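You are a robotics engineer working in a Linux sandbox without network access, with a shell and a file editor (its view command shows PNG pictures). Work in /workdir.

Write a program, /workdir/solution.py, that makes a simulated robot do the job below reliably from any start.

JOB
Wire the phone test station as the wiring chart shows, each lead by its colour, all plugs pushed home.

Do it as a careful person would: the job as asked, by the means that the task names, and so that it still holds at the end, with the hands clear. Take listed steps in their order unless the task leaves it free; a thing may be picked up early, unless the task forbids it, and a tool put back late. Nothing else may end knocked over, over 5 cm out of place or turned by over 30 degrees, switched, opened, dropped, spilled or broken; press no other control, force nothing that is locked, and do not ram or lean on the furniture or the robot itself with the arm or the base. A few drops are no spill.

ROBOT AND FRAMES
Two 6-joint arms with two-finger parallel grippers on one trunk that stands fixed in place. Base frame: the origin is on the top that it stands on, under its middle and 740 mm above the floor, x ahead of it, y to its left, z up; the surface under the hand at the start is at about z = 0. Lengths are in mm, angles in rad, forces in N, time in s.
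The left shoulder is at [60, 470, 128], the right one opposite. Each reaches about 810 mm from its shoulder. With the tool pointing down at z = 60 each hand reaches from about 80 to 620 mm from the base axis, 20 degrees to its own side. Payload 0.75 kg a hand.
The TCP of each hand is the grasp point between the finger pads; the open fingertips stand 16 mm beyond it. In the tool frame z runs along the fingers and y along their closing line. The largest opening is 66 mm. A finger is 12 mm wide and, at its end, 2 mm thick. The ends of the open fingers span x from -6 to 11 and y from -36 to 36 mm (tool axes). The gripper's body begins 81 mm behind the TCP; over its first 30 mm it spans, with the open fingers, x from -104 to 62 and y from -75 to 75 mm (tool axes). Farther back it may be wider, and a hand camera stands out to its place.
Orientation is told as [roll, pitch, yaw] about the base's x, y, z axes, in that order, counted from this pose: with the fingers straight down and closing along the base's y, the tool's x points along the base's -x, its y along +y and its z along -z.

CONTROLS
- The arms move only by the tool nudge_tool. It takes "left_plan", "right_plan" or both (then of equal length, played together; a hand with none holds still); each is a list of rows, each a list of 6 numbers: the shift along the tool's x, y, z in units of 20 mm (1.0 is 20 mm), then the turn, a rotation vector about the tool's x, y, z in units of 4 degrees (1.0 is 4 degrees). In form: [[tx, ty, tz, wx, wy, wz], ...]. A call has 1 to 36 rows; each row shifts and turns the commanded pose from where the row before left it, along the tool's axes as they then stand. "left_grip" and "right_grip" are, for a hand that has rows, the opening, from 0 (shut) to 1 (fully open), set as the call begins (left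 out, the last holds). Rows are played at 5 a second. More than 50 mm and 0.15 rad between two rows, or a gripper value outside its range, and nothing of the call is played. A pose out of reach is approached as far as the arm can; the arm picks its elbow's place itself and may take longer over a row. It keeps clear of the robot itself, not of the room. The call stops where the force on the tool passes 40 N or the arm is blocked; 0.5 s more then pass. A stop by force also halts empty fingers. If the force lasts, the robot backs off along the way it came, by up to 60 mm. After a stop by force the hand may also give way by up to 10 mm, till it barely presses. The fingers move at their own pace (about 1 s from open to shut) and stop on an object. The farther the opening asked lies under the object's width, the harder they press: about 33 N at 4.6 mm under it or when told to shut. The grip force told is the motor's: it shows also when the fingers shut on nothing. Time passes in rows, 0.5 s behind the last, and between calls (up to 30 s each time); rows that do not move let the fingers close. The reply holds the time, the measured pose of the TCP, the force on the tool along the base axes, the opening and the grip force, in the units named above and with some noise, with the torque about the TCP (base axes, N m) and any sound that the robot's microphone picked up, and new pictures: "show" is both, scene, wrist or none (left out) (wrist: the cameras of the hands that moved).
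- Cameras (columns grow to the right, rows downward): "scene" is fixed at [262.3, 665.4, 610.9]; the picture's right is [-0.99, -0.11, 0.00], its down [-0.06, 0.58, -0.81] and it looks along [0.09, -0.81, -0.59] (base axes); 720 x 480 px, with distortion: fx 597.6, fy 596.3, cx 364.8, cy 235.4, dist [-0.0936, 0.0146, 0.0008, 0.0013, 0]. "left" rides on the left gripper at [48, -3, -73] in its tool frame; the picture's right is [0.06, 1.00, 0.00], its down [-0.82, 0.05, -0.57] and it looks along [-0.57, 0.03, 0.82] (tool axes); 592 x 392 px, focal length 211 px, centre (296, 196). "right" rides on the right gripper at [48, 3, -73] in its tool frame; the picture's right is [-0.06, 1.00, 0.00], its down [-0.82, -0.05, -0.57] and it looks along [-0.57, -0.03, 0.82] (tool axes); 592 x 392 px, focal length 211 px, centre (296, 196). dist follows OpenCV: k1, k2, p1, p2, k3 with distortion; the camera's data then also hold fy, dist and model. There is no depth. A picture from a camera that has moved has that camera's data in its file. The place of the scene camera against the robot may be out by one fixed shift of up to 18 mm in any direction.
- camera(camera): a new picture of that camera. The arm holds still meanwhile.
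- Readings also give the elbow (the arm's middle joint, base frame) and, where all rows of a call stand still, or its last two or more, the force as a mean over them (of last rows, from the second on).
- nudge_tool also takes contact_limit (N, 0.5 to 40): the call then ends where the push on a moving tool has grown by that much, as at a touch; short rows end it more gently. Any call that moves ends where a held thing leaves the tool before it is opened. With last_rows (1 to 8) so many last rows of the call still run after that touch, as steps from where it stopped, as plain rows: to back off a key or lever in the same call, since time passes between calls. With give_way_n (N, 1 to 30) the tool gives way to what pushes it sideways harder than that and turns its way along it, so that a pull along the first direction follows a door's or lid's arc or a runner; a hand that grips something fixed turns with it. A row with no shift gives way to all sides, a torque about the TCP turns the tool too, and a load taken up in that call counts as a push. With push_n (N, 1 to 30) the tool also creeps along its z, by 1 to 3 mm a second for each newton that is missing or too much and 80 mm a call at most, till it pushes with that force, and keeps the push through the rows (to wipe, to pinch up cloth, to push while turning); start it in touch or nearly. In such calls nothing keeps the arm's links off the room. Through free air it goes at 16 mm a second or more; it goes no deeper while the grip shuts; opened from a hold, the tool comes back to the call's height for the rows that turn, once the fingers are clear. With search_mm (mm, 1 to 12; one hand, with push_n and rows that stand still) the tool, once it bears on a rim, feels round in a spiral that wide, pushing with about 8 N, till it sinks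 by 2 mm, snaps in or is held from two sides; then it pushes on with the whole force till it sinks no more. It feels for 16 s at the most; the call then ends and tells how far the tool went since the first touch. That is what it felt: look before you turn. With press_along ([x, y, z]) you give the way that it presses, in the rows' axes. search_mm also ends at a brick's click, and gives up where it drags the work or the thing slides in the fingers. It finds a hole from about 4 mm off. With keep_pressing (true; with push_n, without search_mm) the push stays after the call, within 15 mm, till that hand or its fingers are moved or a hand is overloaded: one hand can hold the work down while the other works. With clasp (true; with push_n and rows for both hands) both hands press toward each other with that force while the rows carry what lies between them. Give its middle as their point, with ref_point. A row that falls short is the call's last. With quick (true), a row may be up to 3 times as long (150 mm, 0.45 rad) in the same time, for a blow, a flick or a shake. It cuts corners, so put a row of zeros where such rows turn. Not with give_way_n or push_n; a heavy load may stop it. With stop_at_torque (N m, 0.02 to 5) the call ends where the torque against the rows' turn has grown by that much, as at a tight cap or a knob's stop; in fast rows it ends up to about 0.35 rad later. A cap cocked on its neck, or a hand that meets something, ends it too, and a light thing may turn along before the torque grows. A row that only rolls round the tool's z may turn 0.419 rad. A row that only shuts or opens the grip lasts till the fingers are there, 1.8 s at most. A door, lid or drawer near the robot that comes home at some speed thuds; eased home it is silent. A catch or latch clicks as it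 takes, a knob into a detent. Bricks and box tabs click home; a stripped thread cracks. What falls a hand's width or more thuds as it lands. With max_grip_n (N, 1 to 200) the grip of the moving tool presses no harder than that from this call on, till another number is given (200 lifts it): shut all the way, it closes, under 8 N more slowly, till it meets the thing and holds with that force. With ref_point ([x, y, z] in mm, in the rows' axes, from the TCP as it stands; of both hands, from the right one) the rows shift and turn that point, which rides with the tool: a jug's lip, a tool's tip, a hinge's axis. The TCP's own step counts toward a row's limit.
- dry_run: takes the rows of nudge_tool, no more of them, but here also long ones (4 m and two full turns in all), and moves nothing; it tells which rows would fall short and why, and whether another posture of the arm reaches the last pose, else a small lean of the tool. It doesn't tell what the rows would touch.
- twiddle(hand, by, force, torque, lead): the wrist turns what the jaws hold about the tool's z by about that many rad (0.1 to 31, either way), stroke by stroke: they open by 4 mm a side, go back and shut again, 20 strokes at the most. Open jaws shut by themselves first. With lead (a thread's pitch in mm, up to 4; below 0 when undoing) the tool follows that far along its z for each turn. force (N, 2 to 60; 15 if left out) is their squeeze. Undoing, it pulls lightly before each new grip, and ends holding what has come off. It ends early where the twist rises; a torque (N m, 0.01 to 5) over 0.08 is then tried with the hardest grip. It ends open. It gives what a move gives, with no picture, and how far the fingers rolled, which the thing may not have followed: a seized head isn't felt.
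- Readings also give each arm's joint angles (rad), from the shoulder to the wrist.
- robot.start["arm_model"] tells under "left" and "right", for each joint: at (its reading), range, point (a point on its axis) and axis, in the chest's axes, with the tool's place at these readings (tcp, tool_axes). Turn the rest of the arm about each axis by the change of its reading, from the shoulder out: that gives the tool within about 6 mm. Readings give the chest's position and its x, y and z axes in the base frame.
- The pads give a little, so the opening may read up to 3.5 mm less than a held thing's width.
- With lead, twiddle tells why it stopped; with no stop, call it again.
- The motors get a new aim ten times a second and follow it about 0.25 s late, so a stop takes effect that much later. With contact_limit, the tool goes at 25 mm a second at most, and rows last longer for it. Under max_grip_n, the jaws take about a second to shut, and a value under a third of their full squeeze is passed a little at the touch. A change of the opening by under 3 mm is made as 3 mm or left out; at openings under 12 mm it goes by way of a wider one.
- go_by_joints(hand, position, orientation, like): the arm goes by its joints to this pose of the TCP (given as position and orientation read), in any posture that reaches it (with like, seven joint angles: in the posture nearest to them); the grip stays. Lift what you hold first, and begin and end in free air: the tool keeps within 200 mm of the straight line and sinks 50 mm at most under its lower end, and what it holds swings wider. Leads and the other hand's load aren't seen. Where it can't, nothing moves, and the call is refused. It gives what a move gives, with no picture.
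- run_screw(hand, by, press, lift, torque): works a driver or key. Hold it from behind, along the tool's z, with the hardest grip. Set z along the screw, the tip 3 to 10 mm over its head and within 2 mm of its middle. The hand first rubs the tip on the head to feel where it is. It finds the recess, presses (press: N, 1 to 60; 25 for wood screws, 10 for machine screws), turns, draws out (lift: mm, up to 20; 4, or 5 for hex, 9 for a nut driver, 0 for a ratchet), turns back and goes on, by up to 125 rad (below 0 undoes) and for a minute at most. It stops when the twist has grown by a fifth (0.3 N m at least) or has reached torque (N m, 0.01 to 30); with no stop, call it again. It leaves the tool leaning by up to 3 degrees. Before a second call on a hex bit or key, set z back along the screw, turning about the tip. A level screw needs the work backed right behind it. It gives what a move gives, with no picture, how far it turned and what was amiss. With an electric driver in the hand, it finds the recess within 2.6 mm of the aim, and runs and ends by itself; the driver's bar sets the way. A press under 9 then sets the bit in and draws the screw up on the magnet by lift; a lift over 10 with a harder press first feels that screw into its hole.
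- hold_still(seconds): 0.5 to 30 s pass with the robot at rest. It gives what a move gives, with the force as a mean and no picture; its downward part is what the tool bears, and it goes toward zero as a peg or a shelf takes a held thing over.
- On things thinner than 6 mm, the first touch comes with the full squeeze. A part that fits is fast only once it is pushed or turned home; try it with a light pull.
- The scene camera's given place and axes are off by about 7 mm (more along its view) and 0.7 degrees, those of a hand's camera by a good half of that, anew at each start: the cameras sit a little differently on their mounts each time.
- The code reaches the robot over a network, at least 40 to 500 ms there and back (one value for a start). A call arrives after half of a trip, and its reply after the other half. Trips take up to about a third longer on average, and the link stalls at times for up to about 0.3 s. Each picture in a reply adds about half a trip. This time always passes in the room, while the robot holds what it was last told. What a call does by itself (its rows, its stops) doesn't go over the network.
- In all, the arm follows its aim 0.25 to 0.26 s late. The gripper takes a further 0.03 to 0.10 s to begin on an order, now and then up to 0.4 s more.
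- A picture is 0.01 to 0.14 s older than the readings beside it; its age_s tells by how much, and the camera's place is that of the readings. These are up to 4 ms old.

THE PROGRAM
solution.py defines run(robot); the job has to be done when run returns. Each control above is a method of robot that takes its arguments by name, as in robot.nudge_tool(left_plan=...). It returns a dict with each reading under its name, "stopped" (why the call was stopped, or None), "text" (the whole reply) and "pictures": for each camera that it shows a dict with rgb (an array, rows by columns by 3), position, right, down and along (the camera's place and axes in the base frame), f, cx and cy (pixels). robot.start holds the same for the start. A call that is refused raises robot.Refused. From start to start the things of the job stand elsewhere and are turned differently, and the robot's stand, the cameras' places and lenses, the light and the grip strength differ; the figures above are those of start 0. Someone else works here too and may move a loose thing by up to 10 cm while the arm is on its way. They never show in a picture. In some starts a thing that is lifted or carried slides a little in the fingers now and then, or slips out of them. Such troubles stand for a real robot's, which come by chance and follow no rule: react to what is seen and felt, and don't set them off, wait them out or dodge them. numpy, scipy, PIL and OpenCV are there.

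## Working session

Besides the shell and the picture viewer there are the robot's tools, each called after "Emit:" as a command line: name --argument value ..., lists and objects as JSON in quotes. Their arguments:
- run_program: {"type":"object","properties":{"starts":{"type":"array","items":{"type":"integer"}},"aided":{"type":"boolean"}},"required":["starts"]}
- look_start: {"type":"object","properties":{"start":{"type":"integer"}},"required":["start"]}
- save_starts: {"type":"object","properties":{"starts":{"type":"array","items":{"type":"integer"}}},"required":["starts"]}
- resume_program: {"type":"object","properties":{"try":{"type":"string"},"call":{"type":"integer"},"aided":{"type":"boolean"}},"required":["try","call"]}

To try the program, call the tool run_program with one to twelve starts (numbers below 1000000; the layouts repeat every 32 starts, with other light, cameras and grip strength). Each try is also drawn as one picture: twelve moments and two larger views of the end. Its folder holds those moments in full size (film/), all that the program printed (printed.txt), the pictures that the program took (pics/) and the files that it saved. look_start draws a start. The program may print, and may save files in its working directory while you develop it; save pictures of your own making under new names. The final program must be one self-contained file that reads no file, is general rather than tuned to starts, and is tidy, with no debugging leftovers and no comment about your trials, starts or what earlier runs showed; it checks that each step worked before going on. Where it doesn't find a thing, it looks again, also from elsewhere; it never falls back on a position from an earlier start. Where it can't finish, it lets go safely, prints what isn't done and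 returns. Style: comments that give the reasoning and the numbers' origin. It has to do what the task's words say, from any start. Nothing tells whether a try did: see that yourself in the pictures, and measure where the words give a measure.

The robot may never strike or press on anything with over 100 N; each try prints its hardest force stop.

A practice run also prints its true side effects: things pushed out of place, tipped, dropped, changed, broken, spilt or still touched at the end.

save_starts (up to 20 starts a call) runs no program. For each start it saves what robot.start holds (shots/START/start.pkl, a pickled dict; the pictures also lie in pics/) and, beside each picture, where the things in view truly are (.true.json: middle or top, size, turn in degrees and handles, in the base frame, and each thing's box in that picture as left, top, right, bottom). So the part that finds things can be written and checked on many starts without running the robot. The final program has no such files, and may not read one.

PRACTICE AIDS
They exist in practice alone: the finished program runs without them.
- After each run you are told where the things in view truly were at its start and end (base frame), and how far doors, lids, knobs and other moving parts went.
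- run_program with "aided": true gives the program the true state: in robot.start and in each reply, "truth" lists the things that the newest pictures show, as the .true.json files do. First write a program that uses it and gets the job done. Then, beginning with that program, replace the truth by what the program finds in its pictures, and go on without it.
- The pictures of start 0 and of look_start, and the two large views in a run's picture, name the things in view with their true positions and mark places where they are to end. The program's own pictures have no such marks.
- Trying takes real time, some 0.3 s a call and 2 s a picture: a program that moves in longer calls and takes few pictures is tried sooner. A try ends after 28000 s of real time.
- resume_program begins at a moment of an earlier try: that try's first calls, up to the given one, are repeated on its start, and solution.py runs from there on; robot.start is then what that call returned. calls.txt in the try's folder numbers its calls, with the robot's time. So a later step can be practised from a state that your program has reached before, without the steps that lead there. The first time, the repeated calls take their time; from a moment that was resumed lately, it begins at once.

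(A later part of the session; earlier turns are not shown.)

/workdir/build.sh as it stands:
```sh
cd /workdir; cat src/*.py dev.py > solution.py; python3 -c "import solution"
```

Emit:
resume_program --try "038_start140" --call 321 --aided true

```text
start 140: the program ran to its end; ended at 742 s after 53 calls; force stops 0; side effects: none; picture: runs/042_start140/film.png
truly, at the start (base frame, mm): yellow test lead middle [269.0, 45.0, 3.0]; wide yellow plug middle [385.0, 6.0, 5.0], turned -126.0 degrees; narrow yellow plug middle [342.0, -50.0, 4.0], turned -125.0 degrees; black test lead middle [278.0, 125.0, 3.0]; wide black plug middle [368.0, 205.0, 5.0], turned -65.0 degrees; narrow black plug middle [398.0, 142.0, 4.0], turned -65.0 degrees; red test lead middle [165.0, -195.0, 2.0]; wide red plug middle [281.0, -231.0, 5.0], turned -124.0 degrees; narrow red plug middle [240.0, -289.0, 4.0], turned -124.0 degrees; blue test lead middle [217.0, -77.0, 2.0]; wide blue plug middle [335.0, -103.0, 5.0], turned -119.0 degrees; narrow blue plug middle [300.0, -164.0, 4.0], turned -119.0 degrees; wiring chart middle [667.0, -74.0, 162.0], turned -91.0 degrees
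truly, at the end (base frame, mm): yellow test lead middle [325.0, 142.0, 21.0]; wide yellow plug middle [430.0, 98.0, 40.0], turned -90.0 degrees; narrow yellow plug middle [429.0, 185.0, 40.0], turned -90.0 degrees; black test lead middle [332.0, -46.0, 28.0]; wide black plug middle [430.0, 42.0, 41.0], turned -90.0 degrees; narrow black plug middle [429.0, -150.0, 40.0], turned 89.0 degrees; red test lead middle [273.0, -198.0, 11.0]; wide red plug middle [430.0, -241.0, 40.0], turned -90.0 degrees; narrow red plug middle [243.0, -295.0, 4.0], turned -125.0 degrees; blue test lead middle [291.0, -363.0, 13.0]; wide blue plug middle [430.0, -365.0, 41.0], turned -90.0 degrees; narrow blue plug middle [356.0, -447.0, 4.0], turned -111.0 degrees; wiring chart middle [667.0, -74.0, 162.0], turned -91.0 degrees
bed 038_start140 321
HOME True
1 black computer PHONE [357.  22.] 39 merit 0.65 crossed 0 ('left', 0.5, 0.0) 
   hover 2 0.9 [ 1.4  2.5 -0.1  0.5  0.   1.8] (146, 172)
   hover 5 0.71 [-0.6  1.8  0.1 -0.3 -0.5  1.6] (21, 34)
   shut 8 7.8 [-1.1  0.4  0.2] [-0.8  0.4  3.8]
   spot [316.  59.] 0
   tip 4 40
15 black computer PHONE [312.  67.] 40 merit 0.9 crossed 0 ('left', 0.5, 0.0) 
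   hover 16 0.9 [  0.   -0.4   3.1 -33.8 -25.7   1.4] (106, 129)
   hover 19 0.66 [ 1.4 -1.5 -0.6  3.5  1.6  0.1] (29, 38)
   shut 22 17.6 [ 0.5 -1.   1.1] [-1.5 -1.2  6.6]
   tilt 23 -30 0
26 black computer PHONE [313.  64.] 41 merit 1.0 crossed 0 ('left', 0.5, np.float64(-0.52)) 
   hover 27 0.56 [ 0.9 -1.3 -0.  -4.3 -2.4 -0.9] (193, 240)
   hover 30 0.62 [ 0.2  0.9  0.3 -1.8  0.  -0.5] (61, 101)
   shut 38 16.0 [ 1.6 -3.1 -0.1] [-0.8  1.2  1.9]
   held 40 1.0 [-0.7 -0.  -0.3 -0.2  0.1  0.5]
   press 51 snap [10.9 -0.1 -0.2] [-1.6  2.9 -0.6]
```

```bash
cd /workdir && sh build.sh && wc -l src/*.py dev.py solution.py && ls && cat dev.py
```

```text
   197 src/a_arm.py
   180 src/b_shapes.py
    91 src/c_hand.py
   155 src/d_world.py
   380 src/e_plugs.py
    56 src/f_sockets.py
   161 src/g_rig.py
   881 src/h_job.py
     4 src/z_main.py
    65 dev.py
  2170 solution.py
  4340 total
__pycache__
al.py
ba.pk
ba.py
build.sh
camerr.py
cx.py
cx2.py
dev.py
devx.py
dv.py
e1.py
e2.py
ed.py
fe.py
fing.py
fm.py
front9.st
fz.py
hb.py
held_cases.pk
hv.py
ie.py
kin.py
ks.py
lag2.py
lag3.py
lag4.py
lag5.py
lagfit.py
lay.py
lay2.py
lay2.txt
lg.py
meas.py
mkstates.py
mo.py
mont.py
off.py
oor.pk
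oor.py
ov.py
ov2.py
p1.py
pics
pk.py
pl.py
rm.py
ro.py
runs
shots
show.py
sm.py
solution.py
src
src_ctx2
src_ctx3
src_ctx4
src_ctx5
src_run021
src_run022
src_run024
src_run027
src_run028
src_run029
src_run030
src_run031
src_run037
src_run038
start0
t1.py
t2.py
t3.py
t4.py
t5.py
t6.py
t7.py
t8.py
t9.py
tr.py
tt.py
view
vw.py
x1.py
x10.py
x11.py
x12.py
x2.py
x3.py
x4.py
x5.py
x6.py
x7.py
x8.py
x9.py
xa.py
xb.py
xc.py
xlib.py


# ---- development only
import pickle as _pk, time as _tm, traceback as _tb
np.set_printoptions(suppress=True, precision=1, linewidth=220)
_nf = None
def note(*w):
    global _nf
    if _nf is None: _nf = open('notes.txt', 'w')
    print(*w, file=_nf, flush=True)
class _Rec:
    def __init__(s, r):
        s._r = r; s.start = r.start; s.Refused = r.Refused; s._f = open('log.pk', 'wb'); s.n = 0
        s._put('start', {}, r.start)
    def _put(s, n, k, o):
        o = dict(o)
        o['pictures'] = {c: {**p, 'rgb': cv2.imencode('.png', p['rgb'])[1]} for c, p in (o.get('pictures') or {}).items()}
        _pk.dump((n, k, o), s._f); s._f.flush()
    def __getattr__(s, n):
        def f(**k):
            o = getattr(s._r, n)(**k); s.n += 1; s._put(n, k, o); return o
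        return f
_run = run
def run(robot):
    try: _run(_Rec(robot))
    except _Enough: print("cut short")
class _Enough(Exception): pass
_Job_init = Job.__init__
def _init(self, robot):
    _Job_init(self, robot); robot.__dict__['job'] = self
Job.__init__ = _init
def _state(job):
    simple = lambda o: {k: copy.deepcopy(v) for k, v in o.__dict__.items() if k not in ('robot', 'reply')}
    plug = lambda p: p and (p.colour, p.kind.name, p.pose)
    return dict(world=simple(job.world), hands=[simple(h) for h in job.hands], busy=job.busy and job.busy.side, held=plug(job.held),
                seen=[plug(p) for p in job.seen.values()], home={s.name: c for s, c in job.home.items()},
                places={n: s.place for n, s in SOCKETS.items()})
def _restore(robot, d, reply):
    job = Job.__new__(Job); job.robot = robot; job.hands = []
    for h in d['hands']:
        H = Hand.__new__(Hand); H.__dict__.update(h); H.robot = robot; H.reply = reply; H.__dict__.setdefault("halted", None); H.__dict__.setdefault("barred", []); job.hands.append(H)
    job.world = World(job.hands); job.world.__dict__.update(d['world'])
    plug = lambda p: p and Plug(p[0], WIDE if p[1] == 'wide' else NARROW, p[2])
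    job.busy = {h.side: h for h in job.hands}.get(d['busy']); job.held = plug(d['held']); job.mirages = []; job.awkward = []; job.dragged = set(); job.glimpse = None; job.chance = np.random.default_rng(0)
    job.seen = {(p.colour, p.kind): p for p in map(plug, d['seen'])}; job.home = {SOCKETS[n]: c for n, c in d['home'].items()}
    for n, p in d['places'].items(): SOCKETS[n].place = p
    return job
def _getattr(s, n):
    def f(**k):
        # the state as it stands after the last reply was worked in; only the aim is already that of this call
        if 'job' in s.__dict__:
            st = _state(s.job)
            for h, H in zip(st['hands'], s.job.hands):
                h['next_aim'] = h['aim']
                h['aim'] = getattr(H, '_aim0', h['aim']) if H.side + '_plan' in k else h['aim']
            with open('states.pk', 'ab') as g: _pk.dump((s.n, st), g)
        if s.n > 620: raise _Enough()
        o = getattr(s._r, n)(**k); s.n += 1; s._put(n, k, o); return o
    return f
_Rec.__getattr__ = _getattr
_rows = Arm.rows
def _rows2(self, poses):
    self._aim0 = self.aim
    return _rows(self, poses)
Arm.rows = _rows2
```

```bash
cd /workdir && cat src/a_arm.py src/b_shapes.py
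```

```text
import copy
import itertools

import cv2
import numpy as np
from scipy.spatial.transform import Rotation

# ---------------------------------------------------------------- geometry

FINGERS_DOWN = np.diag([-1.0, 1.0, -1.0])   # the tool's axes at orientation [0, 0, 0]


def turn(vector):
    return cv2.Rodrigues(np.asarray(vector, float))[0]


def turn_vector(matrix):
    return Rotation.from_matrix(matrix).as_rotvec()


def about_z(angle):
    return turn([0, 0, angle])


def tool_axes(heading, lean):
    """Fingers that close level, across `heading`, and point `lean` rad ahead of straight down."""
    return about_z(heading) @ turn([0, -lean, 0]) @ FINGERS_DOWN


def frame(axes, origin):
    pose = np.eye(4)
    pose[:3, :3], pose[:3, 3] = axes, origin
    return pose


def invert(pose):
    return frame(pose[:3, :3].T, -pose[:3, :3].T @ pose[:3, 3])


def apply(pose, points):
    return np.asarray(points, float) @ pose[:3, :3].T + pose[:3, 3]


def shifted(pose, shift):
    return frame(pose[:3, :3], pose[:3, 3] + shift)


def along(distance):
    return shifted(np.eye(4), (distance, 0, 0))


def lattice(*ranges):
    """All points whose coordinates come from these ranges, as a list."""
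    return np.stack(np.meshgrid(*ranges, indexing="ij"), -1).reshape(-1, len(ranges)).astype(float)


def gap(a, b):
    """Shift and turn, in base axes, that take pose a to pose b."""
    return np.r_[b[:3, 3] - a[:3, 3], turn_vector(b[:3, :3] @ a[:3, :3].T)]


def moved(pose, step):
    return frame(turn(step[3:]) @ pose[:3, :3], pose[:3, 3] + step[:3])


# ---------------------------------------------------------------- arms

class Arm:
    """One arm, moved in the frame of its own readings.

    Each joint is a soft spring with dry friction: it sags, and stops a nearly fixed angle short
    of its aim. So every aim is put that far beyond the goal, joint by joint, and the sag is
    learnt from where the joints come to rest.
    """

    JOINTS = [0, 1, 3, 4, 5, 6]     # the third of the seven listed joints is fixed
    FRICTION = np.array([4.5, 9.0, 7.5, 2.5, 2.0, 3.5]) / 1000      # half the dead band measured at each joint
    STIFFNESS = np.array([75, 250, 200, 50, 100, 25])               # N m per rad, from pushes on a device

    def __init__(self, robot, side):
        self.robot, self.side = robot, side
        model = robot.start["arm_model"][side]
        chest = np.array(robot.start["chest position"])
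        self.q0 = np.array(model["at"])[self.JOINTS]
        self.limits = np.array(model["range"])[self.JOINTS]
        self.points = np.array(model["point"])[self.JOINTS] + chest
        self.axes = np.array(model["axis"])[self.JOINTS]
        self.axes /= np.linalg.norm(self.axes, axis=1)[:, None]
        self.tool0 = frame(Rotation.from_matrix(np.transpose(model["tool_axes"])).as_matrix(),
                           np.array(model["tcp"]) + chest)
        self.sag = np.zeros(6)
        self.heard = ""
        self.barred = []        # joint angles at which the robot wouldn't go on
        self.read(robot.start)
        self.aim = self.pose

    def read(self, reply):
        self.reply = reply
        axes = Rotation.from_euler("xyz", reply[self.side + "_orientation"]).as_matrix()
        self.pose = frame(axes @ FINGERS_DOWN, reply[self.side + "_position"])
        # The pose is told more finely than the joint angles, so these are worked out from it.
        told = np.array(reply[self.side + "_joint angles"])[self.JOINTS]
        self.q = self.inverse(self.pose, told)
        if self.q is None:
            self.q = told
        self.opening = reply[self.side + "_gripper_width"]
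        self.force = np.array(reply.get(self.side + "_mean force") or reply[self.side + "_contact_force"])
        self.halted = reply["stopped"] or next((key for key in reply if "out of reach" in key), None)
        self.heard += str(reply.get("heard", ""))

    def forward(self, q):
        """The tool's pose and its Jacobian (shift, turn) at joint angles q."""
        link = np.eye(4)
        axes, points = np.empty((6, 3)), np.empty((6, 3))
        for j in range(6):
            axes[j], points[j] = link[:3, :3] @ self.axes[j], apply(link, self.points[j])
            spin = turn(self.axes[j] * (q[j] - self.q0[j]))
            link = link @ frame(spin, self.points[j] - spin @ self.points[j])
        tool = link @ self.tool0
        return tool, np.vstack([np.cross(axes, tool[:3, 3] - points).T, axes.T])

    def inverse(self, pose, q):
        """Joint angles near q for this pose, or None where it is out of reach."""
        q = np.array(q, float)
        for _ in range(40):
            tool, jacobian = self.forward(q)
            step = np.linalg.lstsq(jacobian, gap(tool, pose), rcond=None)[0]
            size = np.abs(step).max()
            q += step * min(1.0, 0.3 / max(size, 1e-9))
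            if size < 1e-5:
                return q
        return None

    def rows(self, poses):
        """nudge_tool rows that lead the aim through these poses."""
        rows = []
        for pose in poses:
            step = invert(self.aim) @ pose
            shift, spin = step[:3, 3], turn_vector(step[:3, :3])
            parts = int(max(np.linalg.norm(shift) / 49, np.linalg.norm(spin) / 0.147)) + 1
            for k in range(parts):
                rows.append([float(v) for v in np.r_[turn(-spin * k / parts) @ shift / 20,
                                                     np.degrees(spin) / 4] / parts])
            self.aim = pose
        return rows

    def plan(self, goals, pace):
        """Aims for straight lines through the goals, and the way each joint turns at the end."""
        aims, pose, q, way = [], self.pose, self.q, np.zeros(6)
        for goal in goals:
            step = gap(pose, goal)
            count = int(max(np.linalg.norm(step[:3]) / pace, np.linalg.norm(step[3:]) / 0.1)) + 1
            for k in range(1, count + 1):
                ahead = self.inverse(moved(pose, step * k / count), q)
                way = np.where(np.abs(ahead - q) > 0.0006, np.sign(ahead - q), way)
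                # Where the wrist has to swing far for a short step, it gets more rows for that.
                for q in np.linspace(q, ahead, int(np.abs(ahead - q).max() / 0.2) + 2)[1:]:
                    aims.append(self.forward(q + self.sag + way * self.FRICTION)[0])
            pose = goal
        return aims, q, way

    def play(self, aims, grip=None, **options):
        rows = self.rows(aims)
        if grip is not None:
            options[self.side + "_grip"] = min(1.0, grip / 66.0)
        for first in range(0, len(rows), 36):
            last = first + 36 >= len(rows)
            given = options if last else {k: v for k, v in options.items() if k != "show"}
            self.read(self.robot.nudge_tool(**{self.side + "_plan": rows[first:first + 36]}, **given))
            if self.halted:
                # A stop sets the aim to where the arm is; out of reach, it stays where the arm could get.
                self.aim = self.pose if self.reply["stopped"] else self.forward(self.q + self.sag)[0]
                self.barred += [] if self.reply["stopped"] else [self.q]
                break

    def move(self, *goals, pace=30.0, free=True, **options):
        """Goes through the goals. Where nothing is in the way, the sag is learnt."""
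        before = self.q
        aims, goal, way = self.plan(goals, pace)
        self.play(aims + aims[-1:], **options)
        if free and not self.halted and np.linalg.norm(self.force) < 6:
            short = goal - self.q
            if np.abs(short).max() < 0.05:
                # A joint that hasn't stirred tells something only if it should have.
                telling = ((self.q - before) * way > 0.002) | (short * way > 0)
                self.sag = np.clip(self.sag + 0.7 * short * telling, -0.05, 0.05)

    def pressing(self, aim, force):
        """`aim`, changed so that the tool pushes with this force (base axes) on what holds it still.
        The joints give so unequally that an aim put straight ahead would push far to one side."""
        torques = self.forward(self.q)[1][:3].T @ force / 1000
        return self.forward(self.inverse(aim, self.q) + torques / self.STIFFNESS)[0]

    def relax(self):
        """Takes the load off the joints, so that the tool stays where it is when it comes free."""
        step = gap(self.aim, self.forward(self.q + self.sag)[0])
        self.play([moved(self.aim, step * share) for share in (0.25, 0.5, 0.75, 1, 1)])


# ---------------------------------------------------------------- models of what is seen
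# A model is a table of points on a thing's edges. Each row: the point (on the axis of the
# edge's rounding), the normals of the two faces that meet there, the rounding's radius, the
# colour weights under which the inside is higher than the outside, and 1 for a flat border
# (there the second normal points outward in the face).

DARK, WARM, RED, GREEN = (-.33, -.33, -.33), (.7, 0, -.7), (.7, -.7, 0), (-.7, .7, 0)
BLUE, YELLOW, WHITE = (-.7, 0, .7), (.35, .35, -.7), (-1.5, 0, 1.7)
X, Y, Z = np.eye(3)


def edge(start, end, first, second, radius, colour, count, flat=0):
    along = np.linspace(start, end, 2 * count + 1)[1::2]
    return np.hstack([along, np.tile(np.r_[first, second, radius, colour, flat], (count, 1))])


def box_edges(low, high, radius, colour, counts, corner=0.0):
    """The twelve edges of a rounded box; `corner` is a larger radius of the upright ones."""
    low, high, rows = np.array(low, float), np.array(high, float), []
    middle, half, corner = (low + high) / 2, (high - low) / 2, max(corner, radius)
    for a, b, c in ((0, 1, 2), (1, 2, 0), (2, 0, 1)):
        r = corner if a == 2 else radius
        run = np.eye(3)[a] * (half[a] - (radius if a == 2 else corner))
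        for first in (np.eye(3)[b], -np.eye(3)[b]):
            for second in (np.eye(3)[c], -np.eye(3)[c]):
                centre = middle + first * (half[b] - r) + second * (half[c] - r)
                rows.append(edge(centre - run, centre + run, first, second, r, colour, counts[a]))
    return np.vstack(rows)


def panel_edges(near, far, width, height, colour, counts, corner=2.0):
    """The border of a level rectangle, such as a screen."""
    rows = []
    for x, out in ((near, -X), (far, X)):
        rows.append(edge((x, corner - width / 2, height), (x, width / 2 - corner, height),
                         Z, out, 0, colour, counts[1], 1))
    for s in (-1, 1):
        rows.append(edge((near + corner, s * width / 2, height), (far - corner, s * width / 2, height),
                         Z, s * Y, 0, colour, counts[0], 1))
    return np.vstack(rows)


class Device:
    """A box of the station. Its frame: under the middle of the front, x into it, z up."""

    def __init__(self, size, colour, place, screen=None, screen_colour=DARK, foot=0.0,
                 radius=2.5, corner=0.0):
        depth, width, height = size
        self.low, self.high = np.array([0, -width / 2, foot]), np.array([depth, width / 2, height])
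        self.place = place
        parts = [box_edges(self.low, self.high, radius, colour, (12, 12, 2 if foot else 6), corner)]
        if screen is not None:
            parts.append(panel_edges(*screen, height, screen_colour, (8, 10), corner or 2.0))
        self.edges = np.vstack(parts)


def phone(colour, place):
    return Device((152, 76, 48), colour, place, (5, 143.5, 66), -np.array(colour) + np.array(DARK) / 2,
                  foot=33.7, radius=2.0, corner=10.0)


# Sizes and places along the row were measured from hand camera pictures, to about half a millimetre.
DEVICES = {
    "reader": Device((119, 69.5, 56), WARM, 275, (9, 34.5, 55.5)),
    "computer": Device((124, 124, 63), DARK, 160, (27.5, 96, 104.5)),
    "green phone": phone(GREEN, 40),
    "pink phone": phone(RED, -60),
    "meter": Device((69.5, 94, 59), DARK, -175, (15, 54, 74.5)),
    "charger": Device((100, 65.5, 59), WHITE, -275),
}


# ---------------------------------------------------------------- pictures

class View:
    """A hand camera's picture, scaled so that the bench top is (1, 1, 1)."""

    def __init__(self, picture, free):
        self.f = picture["f"]
        self.centre = np.array([picture["cx"], picture["cy"]]) - 0.5
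        self.free = free
        rgb = picture["rgb"].astype(np.float32)
        self.rgb = rgb / bench_colour(rgb, free)
        self.size = np.array(rgb.shape[1::-1])

    def project(self, points):
        """Pixels of points in the camera's frame."""
        return self.centre + self.f * points[..., :2] / np.maximum(points[..., 2:], 1.0)

    def sample(self, pixels, image=None):
        flat = np.asarray(pixels, np.float32).reshape(-1, 2)
        padded = np.zeros((-(-len(flat) // 1024) * 1024 or 1024, 2), np.float32)
        padded[:len(flat)] = flat
        image = self.rgb if image is None else image
        values = cv2.remap(image, padded.reshape(-1, 1024, 2), None, cv2.INTER_LINEAR)
        return values.reshape((-1,) + image.shape[2:])[:len(flat)].reshape(pixels.shape[:-1] + image.shape[2:])

    def sees(self, pixels):
        return self.sample(pixels, self.free) > 0.99

    def without(self, mask):
        """The same picture, with more of it marked as covered."""
        view = copy.copy(self)
        view.free = self.free * (mask < 0.5)
        return view

    def outline(self, edges, pose):
        """The visible edge points of a model at this pose in the camera's frame: their rows,
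        their places in the model, their pixels and the outward directions in the picture."""
        eye = -pose[:3, :3].T @ pose[:3, 3]
        points, first, second, flat = edges[:, :3], edges[:, 3:6], edges[:, 6:9], edges[:, 13] > 0
        tangent = np.cross(first, second)
        ray = points - eye
        ray /= np.linalg.norm(ray, axis=1)[:, None]
        out = np.cross(tangent, ray)
        across = np.linalg.norm(out, axis=1)
        out *= (np.sign(np.sum(out * np.where(flat[:, None], second, first + second), 1))
                / np.maximum(across, 1e-6))[:, None]
        shown = np.where(flat, np.sum(first * ray, 1) < -0.15,
                         (np.sum(out * first, 1) > 0) & (np.sum(out * second, 1) > 0))
        points = points + edges[:, 9:10] * out
        seen = apply(pose, points)
        rows = np.flatnonzero(shown & (across > 0.2) & (seen[:, 2] > 20))
        points, seen = points[rows], seen[rows]
        pixels = self.project(seen)
        run = self.project(seen + tangent[rows] @ pose[:3, :3].T * 0.1) - pixels
        normals = run[:, ::-1] * [1, -1] / np.maximum(np.linalg.norm(run, axis=1), 1e-9)[:, None]
        outward = self.project(seen + out[rows] @ pose[:3, :3].T * 0.1) - pixels
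        return rows, points, pixels, normals * np.sign(np.sum(normals * outward, 1))[:, None]

    def find_edges(self, pixels, normals, colours, reach, least=0.02):
        """For each point, the step in colour nearest to it along its normal: where it lies,
        and whether there is one."""
        steps = np.arange(-reach - 1.5, reach + 1.6, 0.5)
        line = pixels[:, None] + normals[:, None] * steps[:, None]
        side = normals[:, None, ::-1] * [1, -1]
        profile = sum(self.sample(line + k * side) for k in (-1, 0, 1)) / 3
        profile = np.einsum("nsc,nc->ns", profile, colours)
        slope = (profile[:, :-4] - profile[:, 4:]) / 2
        steps = steps[2:-2]
        middle = slope[:, 1:-1]
        peaks = (middle >= slope[:, :-2]) & (middle > slope[:, 2:]) & self.sees(line)[:, 3:-3]
        merit = np.where(peaks, middle, 0) * np.exp(-0.5 * (steps[1:-1] / reach) ** 2 * 2)
        best = merit.argmax(1) + 1
        n = np.arange(len(pixels))
        before, top, after = slope[n, best - 1], slope[n, best], slope[n, best + 1]
        offset = steps[best] + 0.25 * (before - after) / np.minimum(before - 2 * top + after, -1e-6)
        found = (merit.max(1, initial=0) > 0) & (top > least) & self.sees(pixels)
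        return pixels + normals * offset[:, None], found

    def misfit(self, seen, targets, normals):
        """How far points in the camera's frame lie off their edges (pixels), and how that
        changes as they shift along the camera's axes."""
        off = np.sum((self.project(seen) - targets) * normals, 1)
        slope = np.c_[normals, -np.sum(normals * seen[:, :2], 1) / seen[:, 2]] * (self.f / seen[:, 2:])
        return off, slope


def bench_colour(rgb, free):
    """The commonest pale, slightly warm colour in the picture."""
    pixels = rgb[::3, ::3][free[::3, ::3] > 0] + 1
    red, blue = np.log(pixels[:, 0] / pixels[:, 1]), np.log(pixels[:, 2] / pixels[:, 1])
    pale = pixels[(np.abs(red - 0.13) < 0.2) & (np.abs(blue + 0.23) < 0.25) & (pixels[:, 1] > 60)]
    return np.median(pale if len(pale) > 100 else pixels, axis=0).astype(np.float32)


def robust(off, scale):
    """Weights that fade out edges far off the rest."""
    return 1 / (1 + (off / scale) ** 2) ** 2


def hidden(points, eye, low, high):
    """Whether a box stands between the eye and the points (all in the box's frame)."""
    ray = points - eye
    ray = np.where(np.abs(ray) < 1e-6, 1e-6, ray)
    a, b = (low - eye) / ray, (high - eye) / ray
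    enter, leave = np.minimum(a, b).max(1), np.maximum(a, b).min(1)
    return (enter < leave) & (enter < 1) & (leave > 0)
```

```bash
cd /workdir && cat src/c_hand.py src/d_world.py src/f_sockets.py src/g_rig.py
```

```text
# ---------------------------------------------------------------- hands

# A finger's outline in the tool's frame, y counted outward from half the opening. These corners
# were triangulated from hand camera pictures at several openings, with the tip set 16 mm out.
FINGER_ROOT, TIP_FAR, TIP_NEAR, FINGER_BACK = np.array(
    [[-17.7, 4.9, -40.0], [1.2, 0.0, 14.0], [11.0, 0.6, 16.0], [17.8, 17.7, -20.0]])


def gripper_points(opening):
    """Points on the fingers, the camera and the gripper's body, in the tool's frame."""
    finger = np.vstack([np.linspace((11, 2, 16), (18, 18, -20), 4), np.linspace((1, 2, 14), (-18, 8, -40), 5), (30, 35, -50)])
    points = np.vstack([finger + Y * opening / 2, (72, 25, -62), (35, 25, -55),
                        lattice([-104], (0, 25, 50, 75), (-81, -111)), (-62, 75, -81), (62, 35, -81), lattice((-20, 30), [75], [-81])])
    return np.vstack([points, points * [1, -1, 1]])


class Hand(Arm):
    """An arm with its camera."""

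    def __init__(self, robot, side):
        super().__init__(robot, side)
        self.sign = 1 if side == "left" else -1
        picture = robot.start["pictures"][side]
        axes = np.transpose([picture["right"], picture["down"], picture["along"]])
        self.mount = invert(self.pose) @ frame(Rotation.from_matrix(axes).as_matrix(), picture["position"])

    def room(self, pose):
        """How far the gripper is from its own shoulder. The robot stops it at 55 to 118 mm, by posture."""
        return np.linalg.norm(apply(pose, gripper_points(66)) - self.points[1], axis=1).min()

    def finger(self, s):
        corners = np.array([FINGER_ROOT, TIP_FAR, TIP_NEAR, FINGER_BACK])
        return (corners + [0, self.opening / 2, 0]) * [1, s, 1]

    def view(self, margin=2):
        """The newest picture, with the part that the gripper covers marked."""
        picture = self.reply["pictures"][self.side]
        height, width = picture["rgb"].shape[:2]
        covered = np.zeros((height, width), np.uint8)
        for s in (-1, 1):
            seen = apply(invert(self.mount), self.finger(s))
            root, far, near, back = [picture["cx"], picture["cy"]] + picture["f"] * seen[:, :2] / seen[:, 2:] - 0.5
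            up = (root - far) / np.linalg.norm(root - far)
            out = (back - near) / np.linalg.norm(back - near)
            # Some 35 pixels beyond the tip the finger's carriage takes over from its back.
            knee = near + out * 110
            outline = [far + up * 600, far, near, knee, knee + [s * 600, 0], knee + [s * 600, 600]]
            cv2.fillPoly(covered, [np.int32(np.round(np.array(outline) * 16))], 1, shift=4)
        covered[[0, -1]], covered[:, [0, -1]] = 1, 1
        covered = cv2.dilate(covered, np.ones((2 * margin + 1,) * 2, np.uint8))
        return View(picture, (1 - covered).astype(np.float32))

    def finger_points(self):
        """Points on the fingers' outline, the outline's run there, and a way that is outward."""
        points, runs, outs = [], [], []
        for s in (-1, 1):
            root, far, near, back = self.finger(s)
            for a, b, count, out in ((far, root, 14, (-s, 0)), (near, far, 4, (-s, 0)),
                                     (near, (near + back) / 2, 10, (0, -1))):
                points += list(np.linspace(a, b, count + 2)[1:-1])
                runs += [(b - a) / np.linalg.norm(b - a)] * count
                outs += [out] * count
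        return np.array(points), np.array(runs), np.array(outs)

    def find_mount(self):
        """Fits the camera's place to the fingers' outline: it is told up to 8 mm wrong."""
        picture = self.reply["pictures"][self.side]
        view = View(picture, np.pad(np.ones(np.subtract(picture["rgb"].shape[:2], 2), np.float32), 1))
        points, runs, outs = self.finger_points()
        seen = apply(invert(self.mount), points)
        run = view.project(seen + 0.1 * runs @ self.mount[:3, :3]) - view.project(seen)
        normals = run[:, ::-1] * [1, -1] / np.linalg.norm(run, axis=1)[:, None]
        normals *= np.sign(np.sum(normals * outs, 1))[:, None]
        steps = np.arange(-12, 12.1, 1.0)
        shifts = np.stack(np.meshgrid(steps, steps, steps), -1).reshape(-1, 1, 3)
        pixels = view.project(seen + shifts)
        grey = np.minimum(view.rgb.mean(2), 0.7)
        contrast = view.sample(pixels + 2 * normals, grey) - view.sample(pixels - 2 * normals, grey)
        shift = shifts[contrast.sum(1).argmax(), 0]
        for reach in (4, 3, 2, 2):
            targets, found = view.find_edges(view.project(seen + shift), normals,
                                             np.tile(DARK, (len(seen), 1)), reach, 0.08)
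            off, slope = view.misfit(seen + shift, targets, normals)
            weights = found * robust(off, reach / 2)
            shift = shift - np.linalg.solve(slope.T * weights @ slope + 0.01 * np.eye(3), slope.T * weights @ off)
        share = np.mean(found & (np.abs(off) < 0.8))
        if share > 0.6:
            self.mount = shifted(self.mount, -self.mount[:3, :3] @ shift)
        return share


# ---------------------------------------------------------------- the map

class World:
    """Where the station stands and how far each hand truly is from its readings.

    One Kalman filter holds both. Its state: the station's x, y and heading, then for each arm
    six joint offsets and a rest of shift and turn that changes as the arm moves.
    """

    OFFSETS = np.radians([0.7, 0.7, 0.7, 3.0, 3.0, 3.0])
    REST = np.r_[3.0, 3.0, 3.0, np.radians([0.7, 0.7, 0.7])]

    def __init__(self, hands):
        self.first = {hand.side: 3 + 12 * k for k, hand in enumerate(hands)}
        self.state = np.r_[400.0, np.zeros(26)]
        self.spread = np.diag(np.r_[150.0, 150.0, 0.2, np.tile(np.r_[self.OFFSETS, self.REST], 2)] ** 2)
        self.last = {hand.side: hand.pose for hand in hands}

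    @property
    def station(self):
        return frame(about_z(self.state[2]), (*self.state[:2], 0))

    def devices(self):
        return {name: self.station @ shifted(np.eye(4), Y * device.place) for name, device in DEVICES.items()}

    def tool(self, hand, q=None):
        """The tool's true pose, now or at other joint readings."""
        errors = self.state[self.first[hand.side]:][:12]
        return moved(hand.forward((hand.q if q is None else q) + errors[:6])[0], errors[6:])

    def camera(self, hand):
        return self.tool(hand) @ hand.mount

    def reading(self, hand, pose, q):
        """The joint readings near q at which the tool truly has this pose, or None."""
        errors = self.state[self.first[hand.side]:][:12]
        q = hand.inverse(moved(pose, -errors[6:]), q + errors[:6])
        return None if q is None else q - errors[:6]

    def catch_up(self, hand):
        """The farther the arm has gone, the less is known about the rest of its error."""
        step = gap(self.last[hand.side], hand.pose)
        self.last[hand.side] = hand.pose
        doubt = 1 - np.exp(-(np.linalg.norm(step[:3]) + 200 * np.linalg.norm(step[3:]) + 3) / 400)
        rest = self.first[hand.side] + 6 + np.arange(6)
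        keep = np.ones(len(self.state))
        keep[rest] = np.sqrt(1 - doubt)
        self.state = self.state * keep
        self.spread = self.spread * np.outer(keep, keep)
        self.spread[rest, rest] += doubt * self.REST ** 2

    def match(self, view, camera, poses, reach):
        """The devices' visible edge points (in the station's frame), where the picture has an
        edge near each, its normal, and whether there was one."""
        parts = []
        for name, pose in poses.items():
            rows, points, pixels, normals = view.outline(DEVICES[name].edges, invert(camera) @ pose)
            clear = view.sees(pixels)
            for other in poses:
                if other != name:
                    into = invert(poses[other])
                    clear &= ~hidden(apply(into @ pose, points), apply(into, camera[:3, 3]),
                                     DEVICES[other].low - 1, DEVICES[other].high + 1)
            parts.append(np.c_[points + Y * DEVICES[name].place, pixels, normals, DEVICES[name].edges[rows, 10:13]][clear])
        points, pixels, normals, colours = np.split(np.vstack(parts), [3, 5, 7], axis=1)
        targets, found = view.find_edges(pixels, normals, colours, reach)
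        return points, targets, normals, found

    def rough_places(self, view, camera):
        """Slides each device's outline over the bench and takes the best-fitting row of them."""
        into = invert(camera)
        xs, ys = np.arange(240, 580, 4.0), np.arange(-560, 560, 4.0)
        soft = cv2.GaussianBlur(view.rgb, (0, 0), 1.2)
        scores = {}
        for name, device in DEVICES.items():
            score = np.zeros((len(xs), len(ys)), np.float32)
            # The outline changes with the view, so it is drawn anew for each tile of places.
            for i in range(0, len(xs), 17):
                for j in range(0, len(ys), 14):
                    grid = np.stack(np.meshgrid(xs[i:i + 17], ys[j:j + 14], [0.0], indexing="ij"), -1)[:, :, 0]
                    if abs(grid[..., 1].mean() - device.place) > 260:
                        continue
                    rows, points, _, normals = view.outline(device.edges[::2], into @ frame(np.eye(3), grid.mean((0, 1))))
                    pixels = view.project(apply(into, grid[:, :, None] + points))
                    step = view.sample(pixels - 2 * normals, soft) - view.sample(pixels + 2 * normals, soft)
                    step = np.sum(step * device.edges[::2][rows, 10:13], -1)
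                    score[i:i + 17, j:j + 14] = np.sum(np.clip(step / 0.2, -1, 1) * view.sees(pixels), -1) / max(len(rows), 1)
            scores[name] = score
        names = list(DEVICES)
        window = np.ones((13, 13), np.uint8)      # a device is within 24 mm of where its neighbour says
        gaps = [int(round((DEVICES[a].place - DEVICES[b].place) / 4)) for a, b in zip(names, names[1:])]
        totals = [scores[names[0]]]
        for name, cells in zip(names[1:], gaps):
            totals.append(scores[name] + np.roll(cv2.dilate(totals[-1], window), -cells, 1))
        allowed, places = np.ones_like(totals[0]), {}
        for name, total, cells in zip(names[::-1], totals[::-1], gaps[::-1] + [0]):
            i, j = np.unravel_index(np.where(allowed > 0, total, -9).argmax(), total.shape)
            if scores[name][i, j] > 0.2:
                places[name] = frame(np.eye(3), (xs[i], ys[j], 0))
            allowed = np.zeros_like(total)
            allowed[i, j] = 1
            allowed = np.roll(cv2.dilate(allowed, window), cells, 1)
        return places

    def equations(self, hand, view, spots, targets, normals):
        """The misfit of points of the station and its slope against the state."""
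        tool = self.tool(hand)
        camera, spots = tool @ hand.mount, apply(self.station, spots)
        off, slope = view.misfit(apply(invert(camera), spots), targets, normals)
        slope = slope @ camera[:3, :3].T
        full, h = np.zeros((len(off), len(self.state))), self.first[hand.side]
        full[:, :2], full[:, 2] = slope[:, :2], np.cross(spots - self.station[:3, 3], slope)[:, 2]
        full[:, h + 6:h + 12] = -np.c_[slope, np.cross(spots - tool[:3, 3], slope)]
        full[:, h:h + 6] = full[:, h + 6:h + 12] @ hand.forward(hand.q + self.state[h:h + 6])[1]
        return off, full

    def observe(self, hand, view, reaches=(6, 4, 3, 2, 2), rough=None, least=0.5):
        """Updates the map from a picture, if at least that share of the edges then fits.
        `rough` is a first match that doesn't rest on the map."""
        self.catch_up(hand)
        before, known = self.state, np.linalg.inv(self.spread)
        for reach in reaches:
            points, targets, normals, found = rough or self.match(view, self.camera(hand), self.devices(), reach)
            for scale in ((1e3, 1e3, 30, 12, reach) if rough else (reach, reach / 2)):
                off, slope = self.equations(hand, view, points, targets, normals)
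                # Neighbouring points share their errors, so each counts as good to a pixel only.
                weights = found * robust(off, scale)
                information = known + slope.T * weights @ slope
                self.state = self.state + np.linalg.solve(information, known @ (before - self.state) - slope.T * weights @ off)
            rough = None
        fitting = np.sum(found & (np.abs(off) < 1.0))
        self.fit = int(fitting), len(off)  # DEV
        if fitting < max(15, least * len(off)):
            self.state = before
            return False
        self.spread = np.linalg.inv(information)
        return True

    def pin(self, hand, view, spot, pixel):
        """Makes the map put a spot of the station right at this pixel."""
        off, slope = self.equations(hand, view, np.array([spot, spot]), pixel, np.eye(2))
        gain = self.spread @ slope.T @ np.linalg.inv(slope @ self.spread @ slope.T + 0.002 * np.eye(2))
        self.state, self.spread = self.state - gain @ off, self.spread - gain @ slope @ self.spread

    def survey(self, hand, view):
        """Finds the station in a picture whose pose may be several degrees off."""
        for pitch, yaw in ((0, 0), (0, 1), (0, -1), (1, 0), (-1, 0), (1, 1), (-1, -1), (1, -1), (-1, 1)):
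            camera = moved(self.camera(hand), np.r_[0, 0, 0, 0, 0.07 * pitch, 0.12 * yaw])
            places = self.rough_places(view, camera)
            if len(places) >= 3 and self.observe(hand, view, (6, 8, 6, 5, 4, 3, 2, 2),
                                                 self.match(view, camera, places, 6), 0.7):
                return True
        return False


# ---------------------------------------------------------------- sockets

class Socket:
    """A socket 40 mm over the bench. Its frame: the middle of the mouth, x inward, z up."""

    MOUTHS = {WIDE: (13.6, 6.0), NARROW: (9.5, 3.8)}      # inside a bright rim 0.7 mm wide

    def __init__(self, name, device, offset, kind, proud=0.0):
        self.name, self.kind = name, kind
        self.place = frame(np.eye(3), (-proud, DEVICES[device].place + offset, 40.0))

    def find(self, view, camera, pose, reach=6.0):
        """The pixel where the picture shows rim and hole, within `reach` of this pose, or None."""
        grain, margin = 0.2, 2.4
        half = np.array(self.MOUTHS[self.kind]) / 2
        local = invert(camera) @ pose
        cells, spare = np.int32((half + margin) / grain), int(reach / grain)
        y, z = np.meshgrid(*(np.arange(-n - spare, n + spare + 1) * grain for n in cells), indexing="ij")
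        pixels = view.project(apply(local, np.stack([0 * y, y, z], -1)))
        patch, covered = view.sample(pixels), np.float32(~view.sees(pixels))
        # The picture is blurred by most of a pixel, which is more along the foreshortened way.
        blur = [0.7 / np.linalg.norm(np.diff(pixels, axis=axis), axis=-1).mean() for axis in (1, 0)]
        inner = np.s_[spare:-spare, spare:-spare]
        hole, outer = (cv2.GaussianBlur(np.float32(np.clip((half[0] + rim - np.abs(y[inner])) / grain + 0.5, 0, 1)
                                                   * np.clip((half[1] + rim - np.abs(z[inner])) / grain + 0.5, 0, 1)),
                                        (0, 0), blur[0], sigmaY=blur[1]) for rim in (0, 0.7))
        shapes = np.array([hole, outer - hole])
        shapes -= shapes.mean((1, 2), keepdims=True)
        ones = np.ones_like(hole)
        sums = np.array([[cv2.matchTemplate(plane, shape, cv2.TM_CCORR) for plane in cv2.split(patch)] for shape in shapes])
        levels = np.einsum("ab,bcij->acij", np.linalg.inv(np.einsum("aij,bij->ab", shapes, shapes)), sums)
        explained = np.sum(levels * sums, (0, 1))
        total = sum(cv2.matchTemplate(plane ** 2, ones, cv2.TM_CCORR)
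                    - cv2.matchTemplate(plane, ones, cv2.TM_CCORR) ** 2 / ones.size for plane in cv2.split(patch))
        score = explained / (total + 1e-4 * ones.size) * (np.sum(levels[1] - levels[0], 0) > 0)
        i, j = np.unravel_index(score.argmax(), score.shape)
        self.score = score[i, j]  # DEV
        if score[i, j] < 0.45 or not (0 < i < 2 * spare and 0 < j < 2 * spare) \
                or cv2.matchTemplate(covered, ones, cv2.TM_CCORR)[i, j] > 0.05 * ones.size:
            return None
        fine = [0.5 * (a - c) / (a - 2 * b + c) for a, b, c in (score[i - 1:i + 2, j], score[i, j - 1:j + 2])]
        self.moved = (np.array([i, j]) - spare + fine) * grain  # DEV
        return view.project(apply(local, np.r_[0, np.array([i, j]) - spare + fine] * grain))


SOCKETS = {socket.name: socket for socket in (
    Socket("battery reader LINK", "reader", 0, NARROW),
    Socket("computer READER", "computer", 28, WIDE, -0.4),
    Socket("computer PHONE", "computer", -28, WIDE, -0.4),
    Socket("green phone", "green phone", 0, NARROW, -0.6),
    Socket("pink phone", "pink phone", 0, NARROW, -0.6),
    Socket("meter OUT", "meter", 24, WIDE),
    Socket("meter IN", "meter", -24, NARROW),
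    Socket("charger POWER", "charger", 0, WIDE, 0.8))}


# ---------------------------------------------------------------- moving and looking

class Setback(Exception):
    """A step didn't work, and may be tried again."""


def heading_of(tool):
    return np.arctan2(-tool[0, 1], tool[1, 1])


class Rig:
    """Both hands, moved by their true poses. Only one at a time is out over the bench."""

    def __init__(self, robot):
        self.robot = robot
        self.hands = [Hand(robot, side) for side in ("left", "right")]
        self.world = World(self.hands)
        self.busy = None

    def posture(self, hand, pose):
        """The joint readings for a true pose of the tool, or None where the arm can't well take it."""
        wrist, shoulder = apply(pose, (0, 0, -200)), hand.points[1]
        # Upper arm and forearm are 606 mm together, and folded tightly the arm meets its own base.
        # The trunk is a pole of 45 mm radius at the origin.
        reach = wrist[:2] - shoulder[:2]
        nearest = shoulder[:2] + reach * np.clip(-shoulder[:2] @ reach / (reach @ reach), 0, 1)
        if not 190 < np.linalg.norm(wrist - shoulder) < 585 or np.linalg.norm(nearest) < 110 or hand.room(pose) < 105:
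            return None
        bearing = np.arctan2(reach[1], reach[0])
        roll = (heading_of(pose) - bearing + np.pi) % (2 * np.pi) - np.pi
        q = self.world.reading(hand, pose, np.array([-hand.sign * bearing, 0.2, 1.5, 0, 1.3, hand.sign * roll]))
        if q is None or np.any(q < hand.limits[:, 0] + 0.08) or np.any(q > hand.limits[:, 1] - 0.08) or q[4] < 0.3:
            return None
        return None if any(np.abs(q - barred)[:3].max() < 0.08 for barred in hand.barred) else q

    def clear(self, pose, opening):
        """Whether the gripper keeps off the devices and the trunk, and its body off the bench."""
        points = apply(pose, gripper_points(opening))
        for name, place in self.world.devices().items():
            local = apply(invert(place), points)
            if np.all((local > DEVICES[name].low - 2) & (local < DEVICES[name].high + 2), 1).any():
                return False
        body = gripper_points(opening)[:, 2] < -45
        return np.linalg.norm(points[:, :2], axis=1).min() > 70 and points[body, 2].min() > 10

    def reaches(self, hand, opening, *poses):
        return all(self.posture(hand, pose) is not None and self.clear(pose, opening) for pose in poses)

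    def passable(self, hand, poses):
        pose, q = self.world.tool(hand), hand.q
        low, high = hand.limits[:, 0] + 0.03, hand.limits[:, 1] - 0.03
        low[4] = 0.2        # near 0 the wrist's first and last joint line up
        low, high, room = np.minimum(low, q - 0.02), np.maximum(high, q + 0.02), min(95, hand.room(pose) - 2)
        for goal in poses:
            step = gap(pose, goal)
            count = int(max(np.linalg.norm(step[:3]) / 40, np.linalg.norm(step[3:]) / 0.2)) + 1
            for k in range(1, count + 1):
                between = moved(pose, step * k / count)
                q = self.world.reading(hand, between, q)
                if q is None or np.any(q < low) or np.any(q > high) or hand.room(between) < room:
                    return False
            pose = goal
        return True

    def go(self, hand, *poses, **options):
        """Moves the tool straight through true poses."""
        if not self.passable(hand, poses):
            raise Setback("the arm can't get there")
        goals, q = [], hand.q
        for pose in poses:
            q = self.world.reading(hand, pose, q)
            goals.append(hand.forward(q)[0])
        hand.move(*goals, **options)
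        if hand.halted:
            raise Setback(hand.halted)

    def settle(self, hand, pose, within, **options):
        """Goes to a pose, and again while friction leaves the tool too far to the side of it."""
        for _ in range(3):
            self.go(hand, pose, **options)
            if np.linalg.norm(gap(self.world.tool(hand), pose)[:2]) < within:
                break

    def route(self, hand, goal, height=110.0):
        """Poses that lead up, over and down to a goal, turning the way round that the wrist allows; or None."""
        here = self.world.tool(hand)
        ends = [shifted(pose, Z * max(0, height - pose[2, 3])) for pose in (here, goal)]
        spin = (heading_of(goal) - heading_of(here) + np.pi) % (2 * np.pi) - np.pi
        middle = (ends[0][:3, 3] + ends[1][:3, 3]) / 2
        detours = [[]] + [[frame(tool_axes(heading_of(here) + total / 2, 0.15), middle + shift)]
                          for total in (spin, spin - np.sign(spin) * 2 * np.pi)
                          for shift in (0 * X, 50 * hand.sign * Y, 120 * hand.sign * Y, 80 * X)]
        for detour in detours:
            poses = [ends[0], *detour, ends[1], goal]
            if self.passable(hand, poses):
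                return poses
        # Close to a joint's end no straight line will do, and the joints are turned evenly instead.
        for end in (ends[1], frame(tool_axes(0, 0.3), (260, 200 * hand.sign, 220))):
            q = self.posture(hand, end)
            poses = [] if q is None else [self.world.tool(hand, between) for between in np.linspace(hand.q, q, 16)[1:]]
            if poses and all(self.clear(pose, hand.opening) and pose[2, 3] > min(here[2, 3] - 5, 80) for pose in poses) \
                    and self.passable(hand, poses + [ends[1], goal]):
                return poses + [ends[1], goal]
        return None

    def travel(self, hand, goal, height=110.0, **options):
        self.call(hand)
        poses = self.route(hand, goal, height)
        if poses is None:
            raise Setback("the arm can't get there")
        self.go(hand, *poses, **options)

    def call(self, hand):
        """Makes room for a hand: the other one goes to its own side."""
        other = self.busy
        if other not in (None, hand):
            self.travel(other, frame(tool_axes(0, 0.1), (290, 420 * other.sign, 220)), pace=45)
        self.busy = hand

    def view(self, hand):
        if hand.side not in (hand.reply.get("pictures") or {}):
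            hand.play([hand.aim], show="wrist")
        return hand.view()

    def look(self, hand):
        """Brings the map up to date with the hand's picture, and gives what it shows."""
        view = self.view(hand)
        self.world.observe(hand, view)
        return Sight(view, self.world.camera(hand), self.world.devices())

    def look_down(self, spot, hands):
        """Looks at a spot from as nearly above it as one of these hands can. Where that isn't
        possible, it looks from behind: most cables run that way, so their height misleads least."""
        for asides in ((0, 35), (70, 110, 160)):
            for hand in hands:
                for aside in asides:
                    for lean, ahead in ((-0.3, -15), (-0.55, 30), (-0.1, -45), (0.1, -75), (0.3, -110), (-0.7, 70)):
                        axes, eye = tool_axes(0, lean), np.array([spot[0] + ahead, spot[1] + aside * hand.sign, 180])
                        pose = frame(axes, eye - axes @ hand.mount[:3, 3])
                        if eye[0] < self.world.state[0] - 15 and hand.room(pose) > 122 and self.reaches(hand, 66, pose) \
                                and self.route(hand, pose):
                            self.travel(hand, pose, pace=45, grip=66, show="wrist")
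                            return self.look(hand)
        return None

    def survey(self):
        """Each hand finds its camera's mount over the bare bench, and then the station."""
        for hand in self.hands[::-1]:
            for x, y in ((190, 170), (170, 100), (220, 260)):
                self.travel(hand, frame(tool_axes(0, -0.35), (x, y * hand.sign, 175)), pace=45, grip=66, show="wrist")
                if hand.find_mount() > 0.6:
                    break
            for x, y, z, lean in ((260, 130, 290, 0.55), (300, 80, 300, 0.45), (220, 160, 300, 0.6)):
                self.travel(hand, frame(tool_axes(0, lean), (x, y * hand.sign, z)), pace=45, show="wrist")
                if self.world.survey(hand, hand.view()):
                    break
            else:
                raise Setback("the station isn't to be seen")
        return True
```

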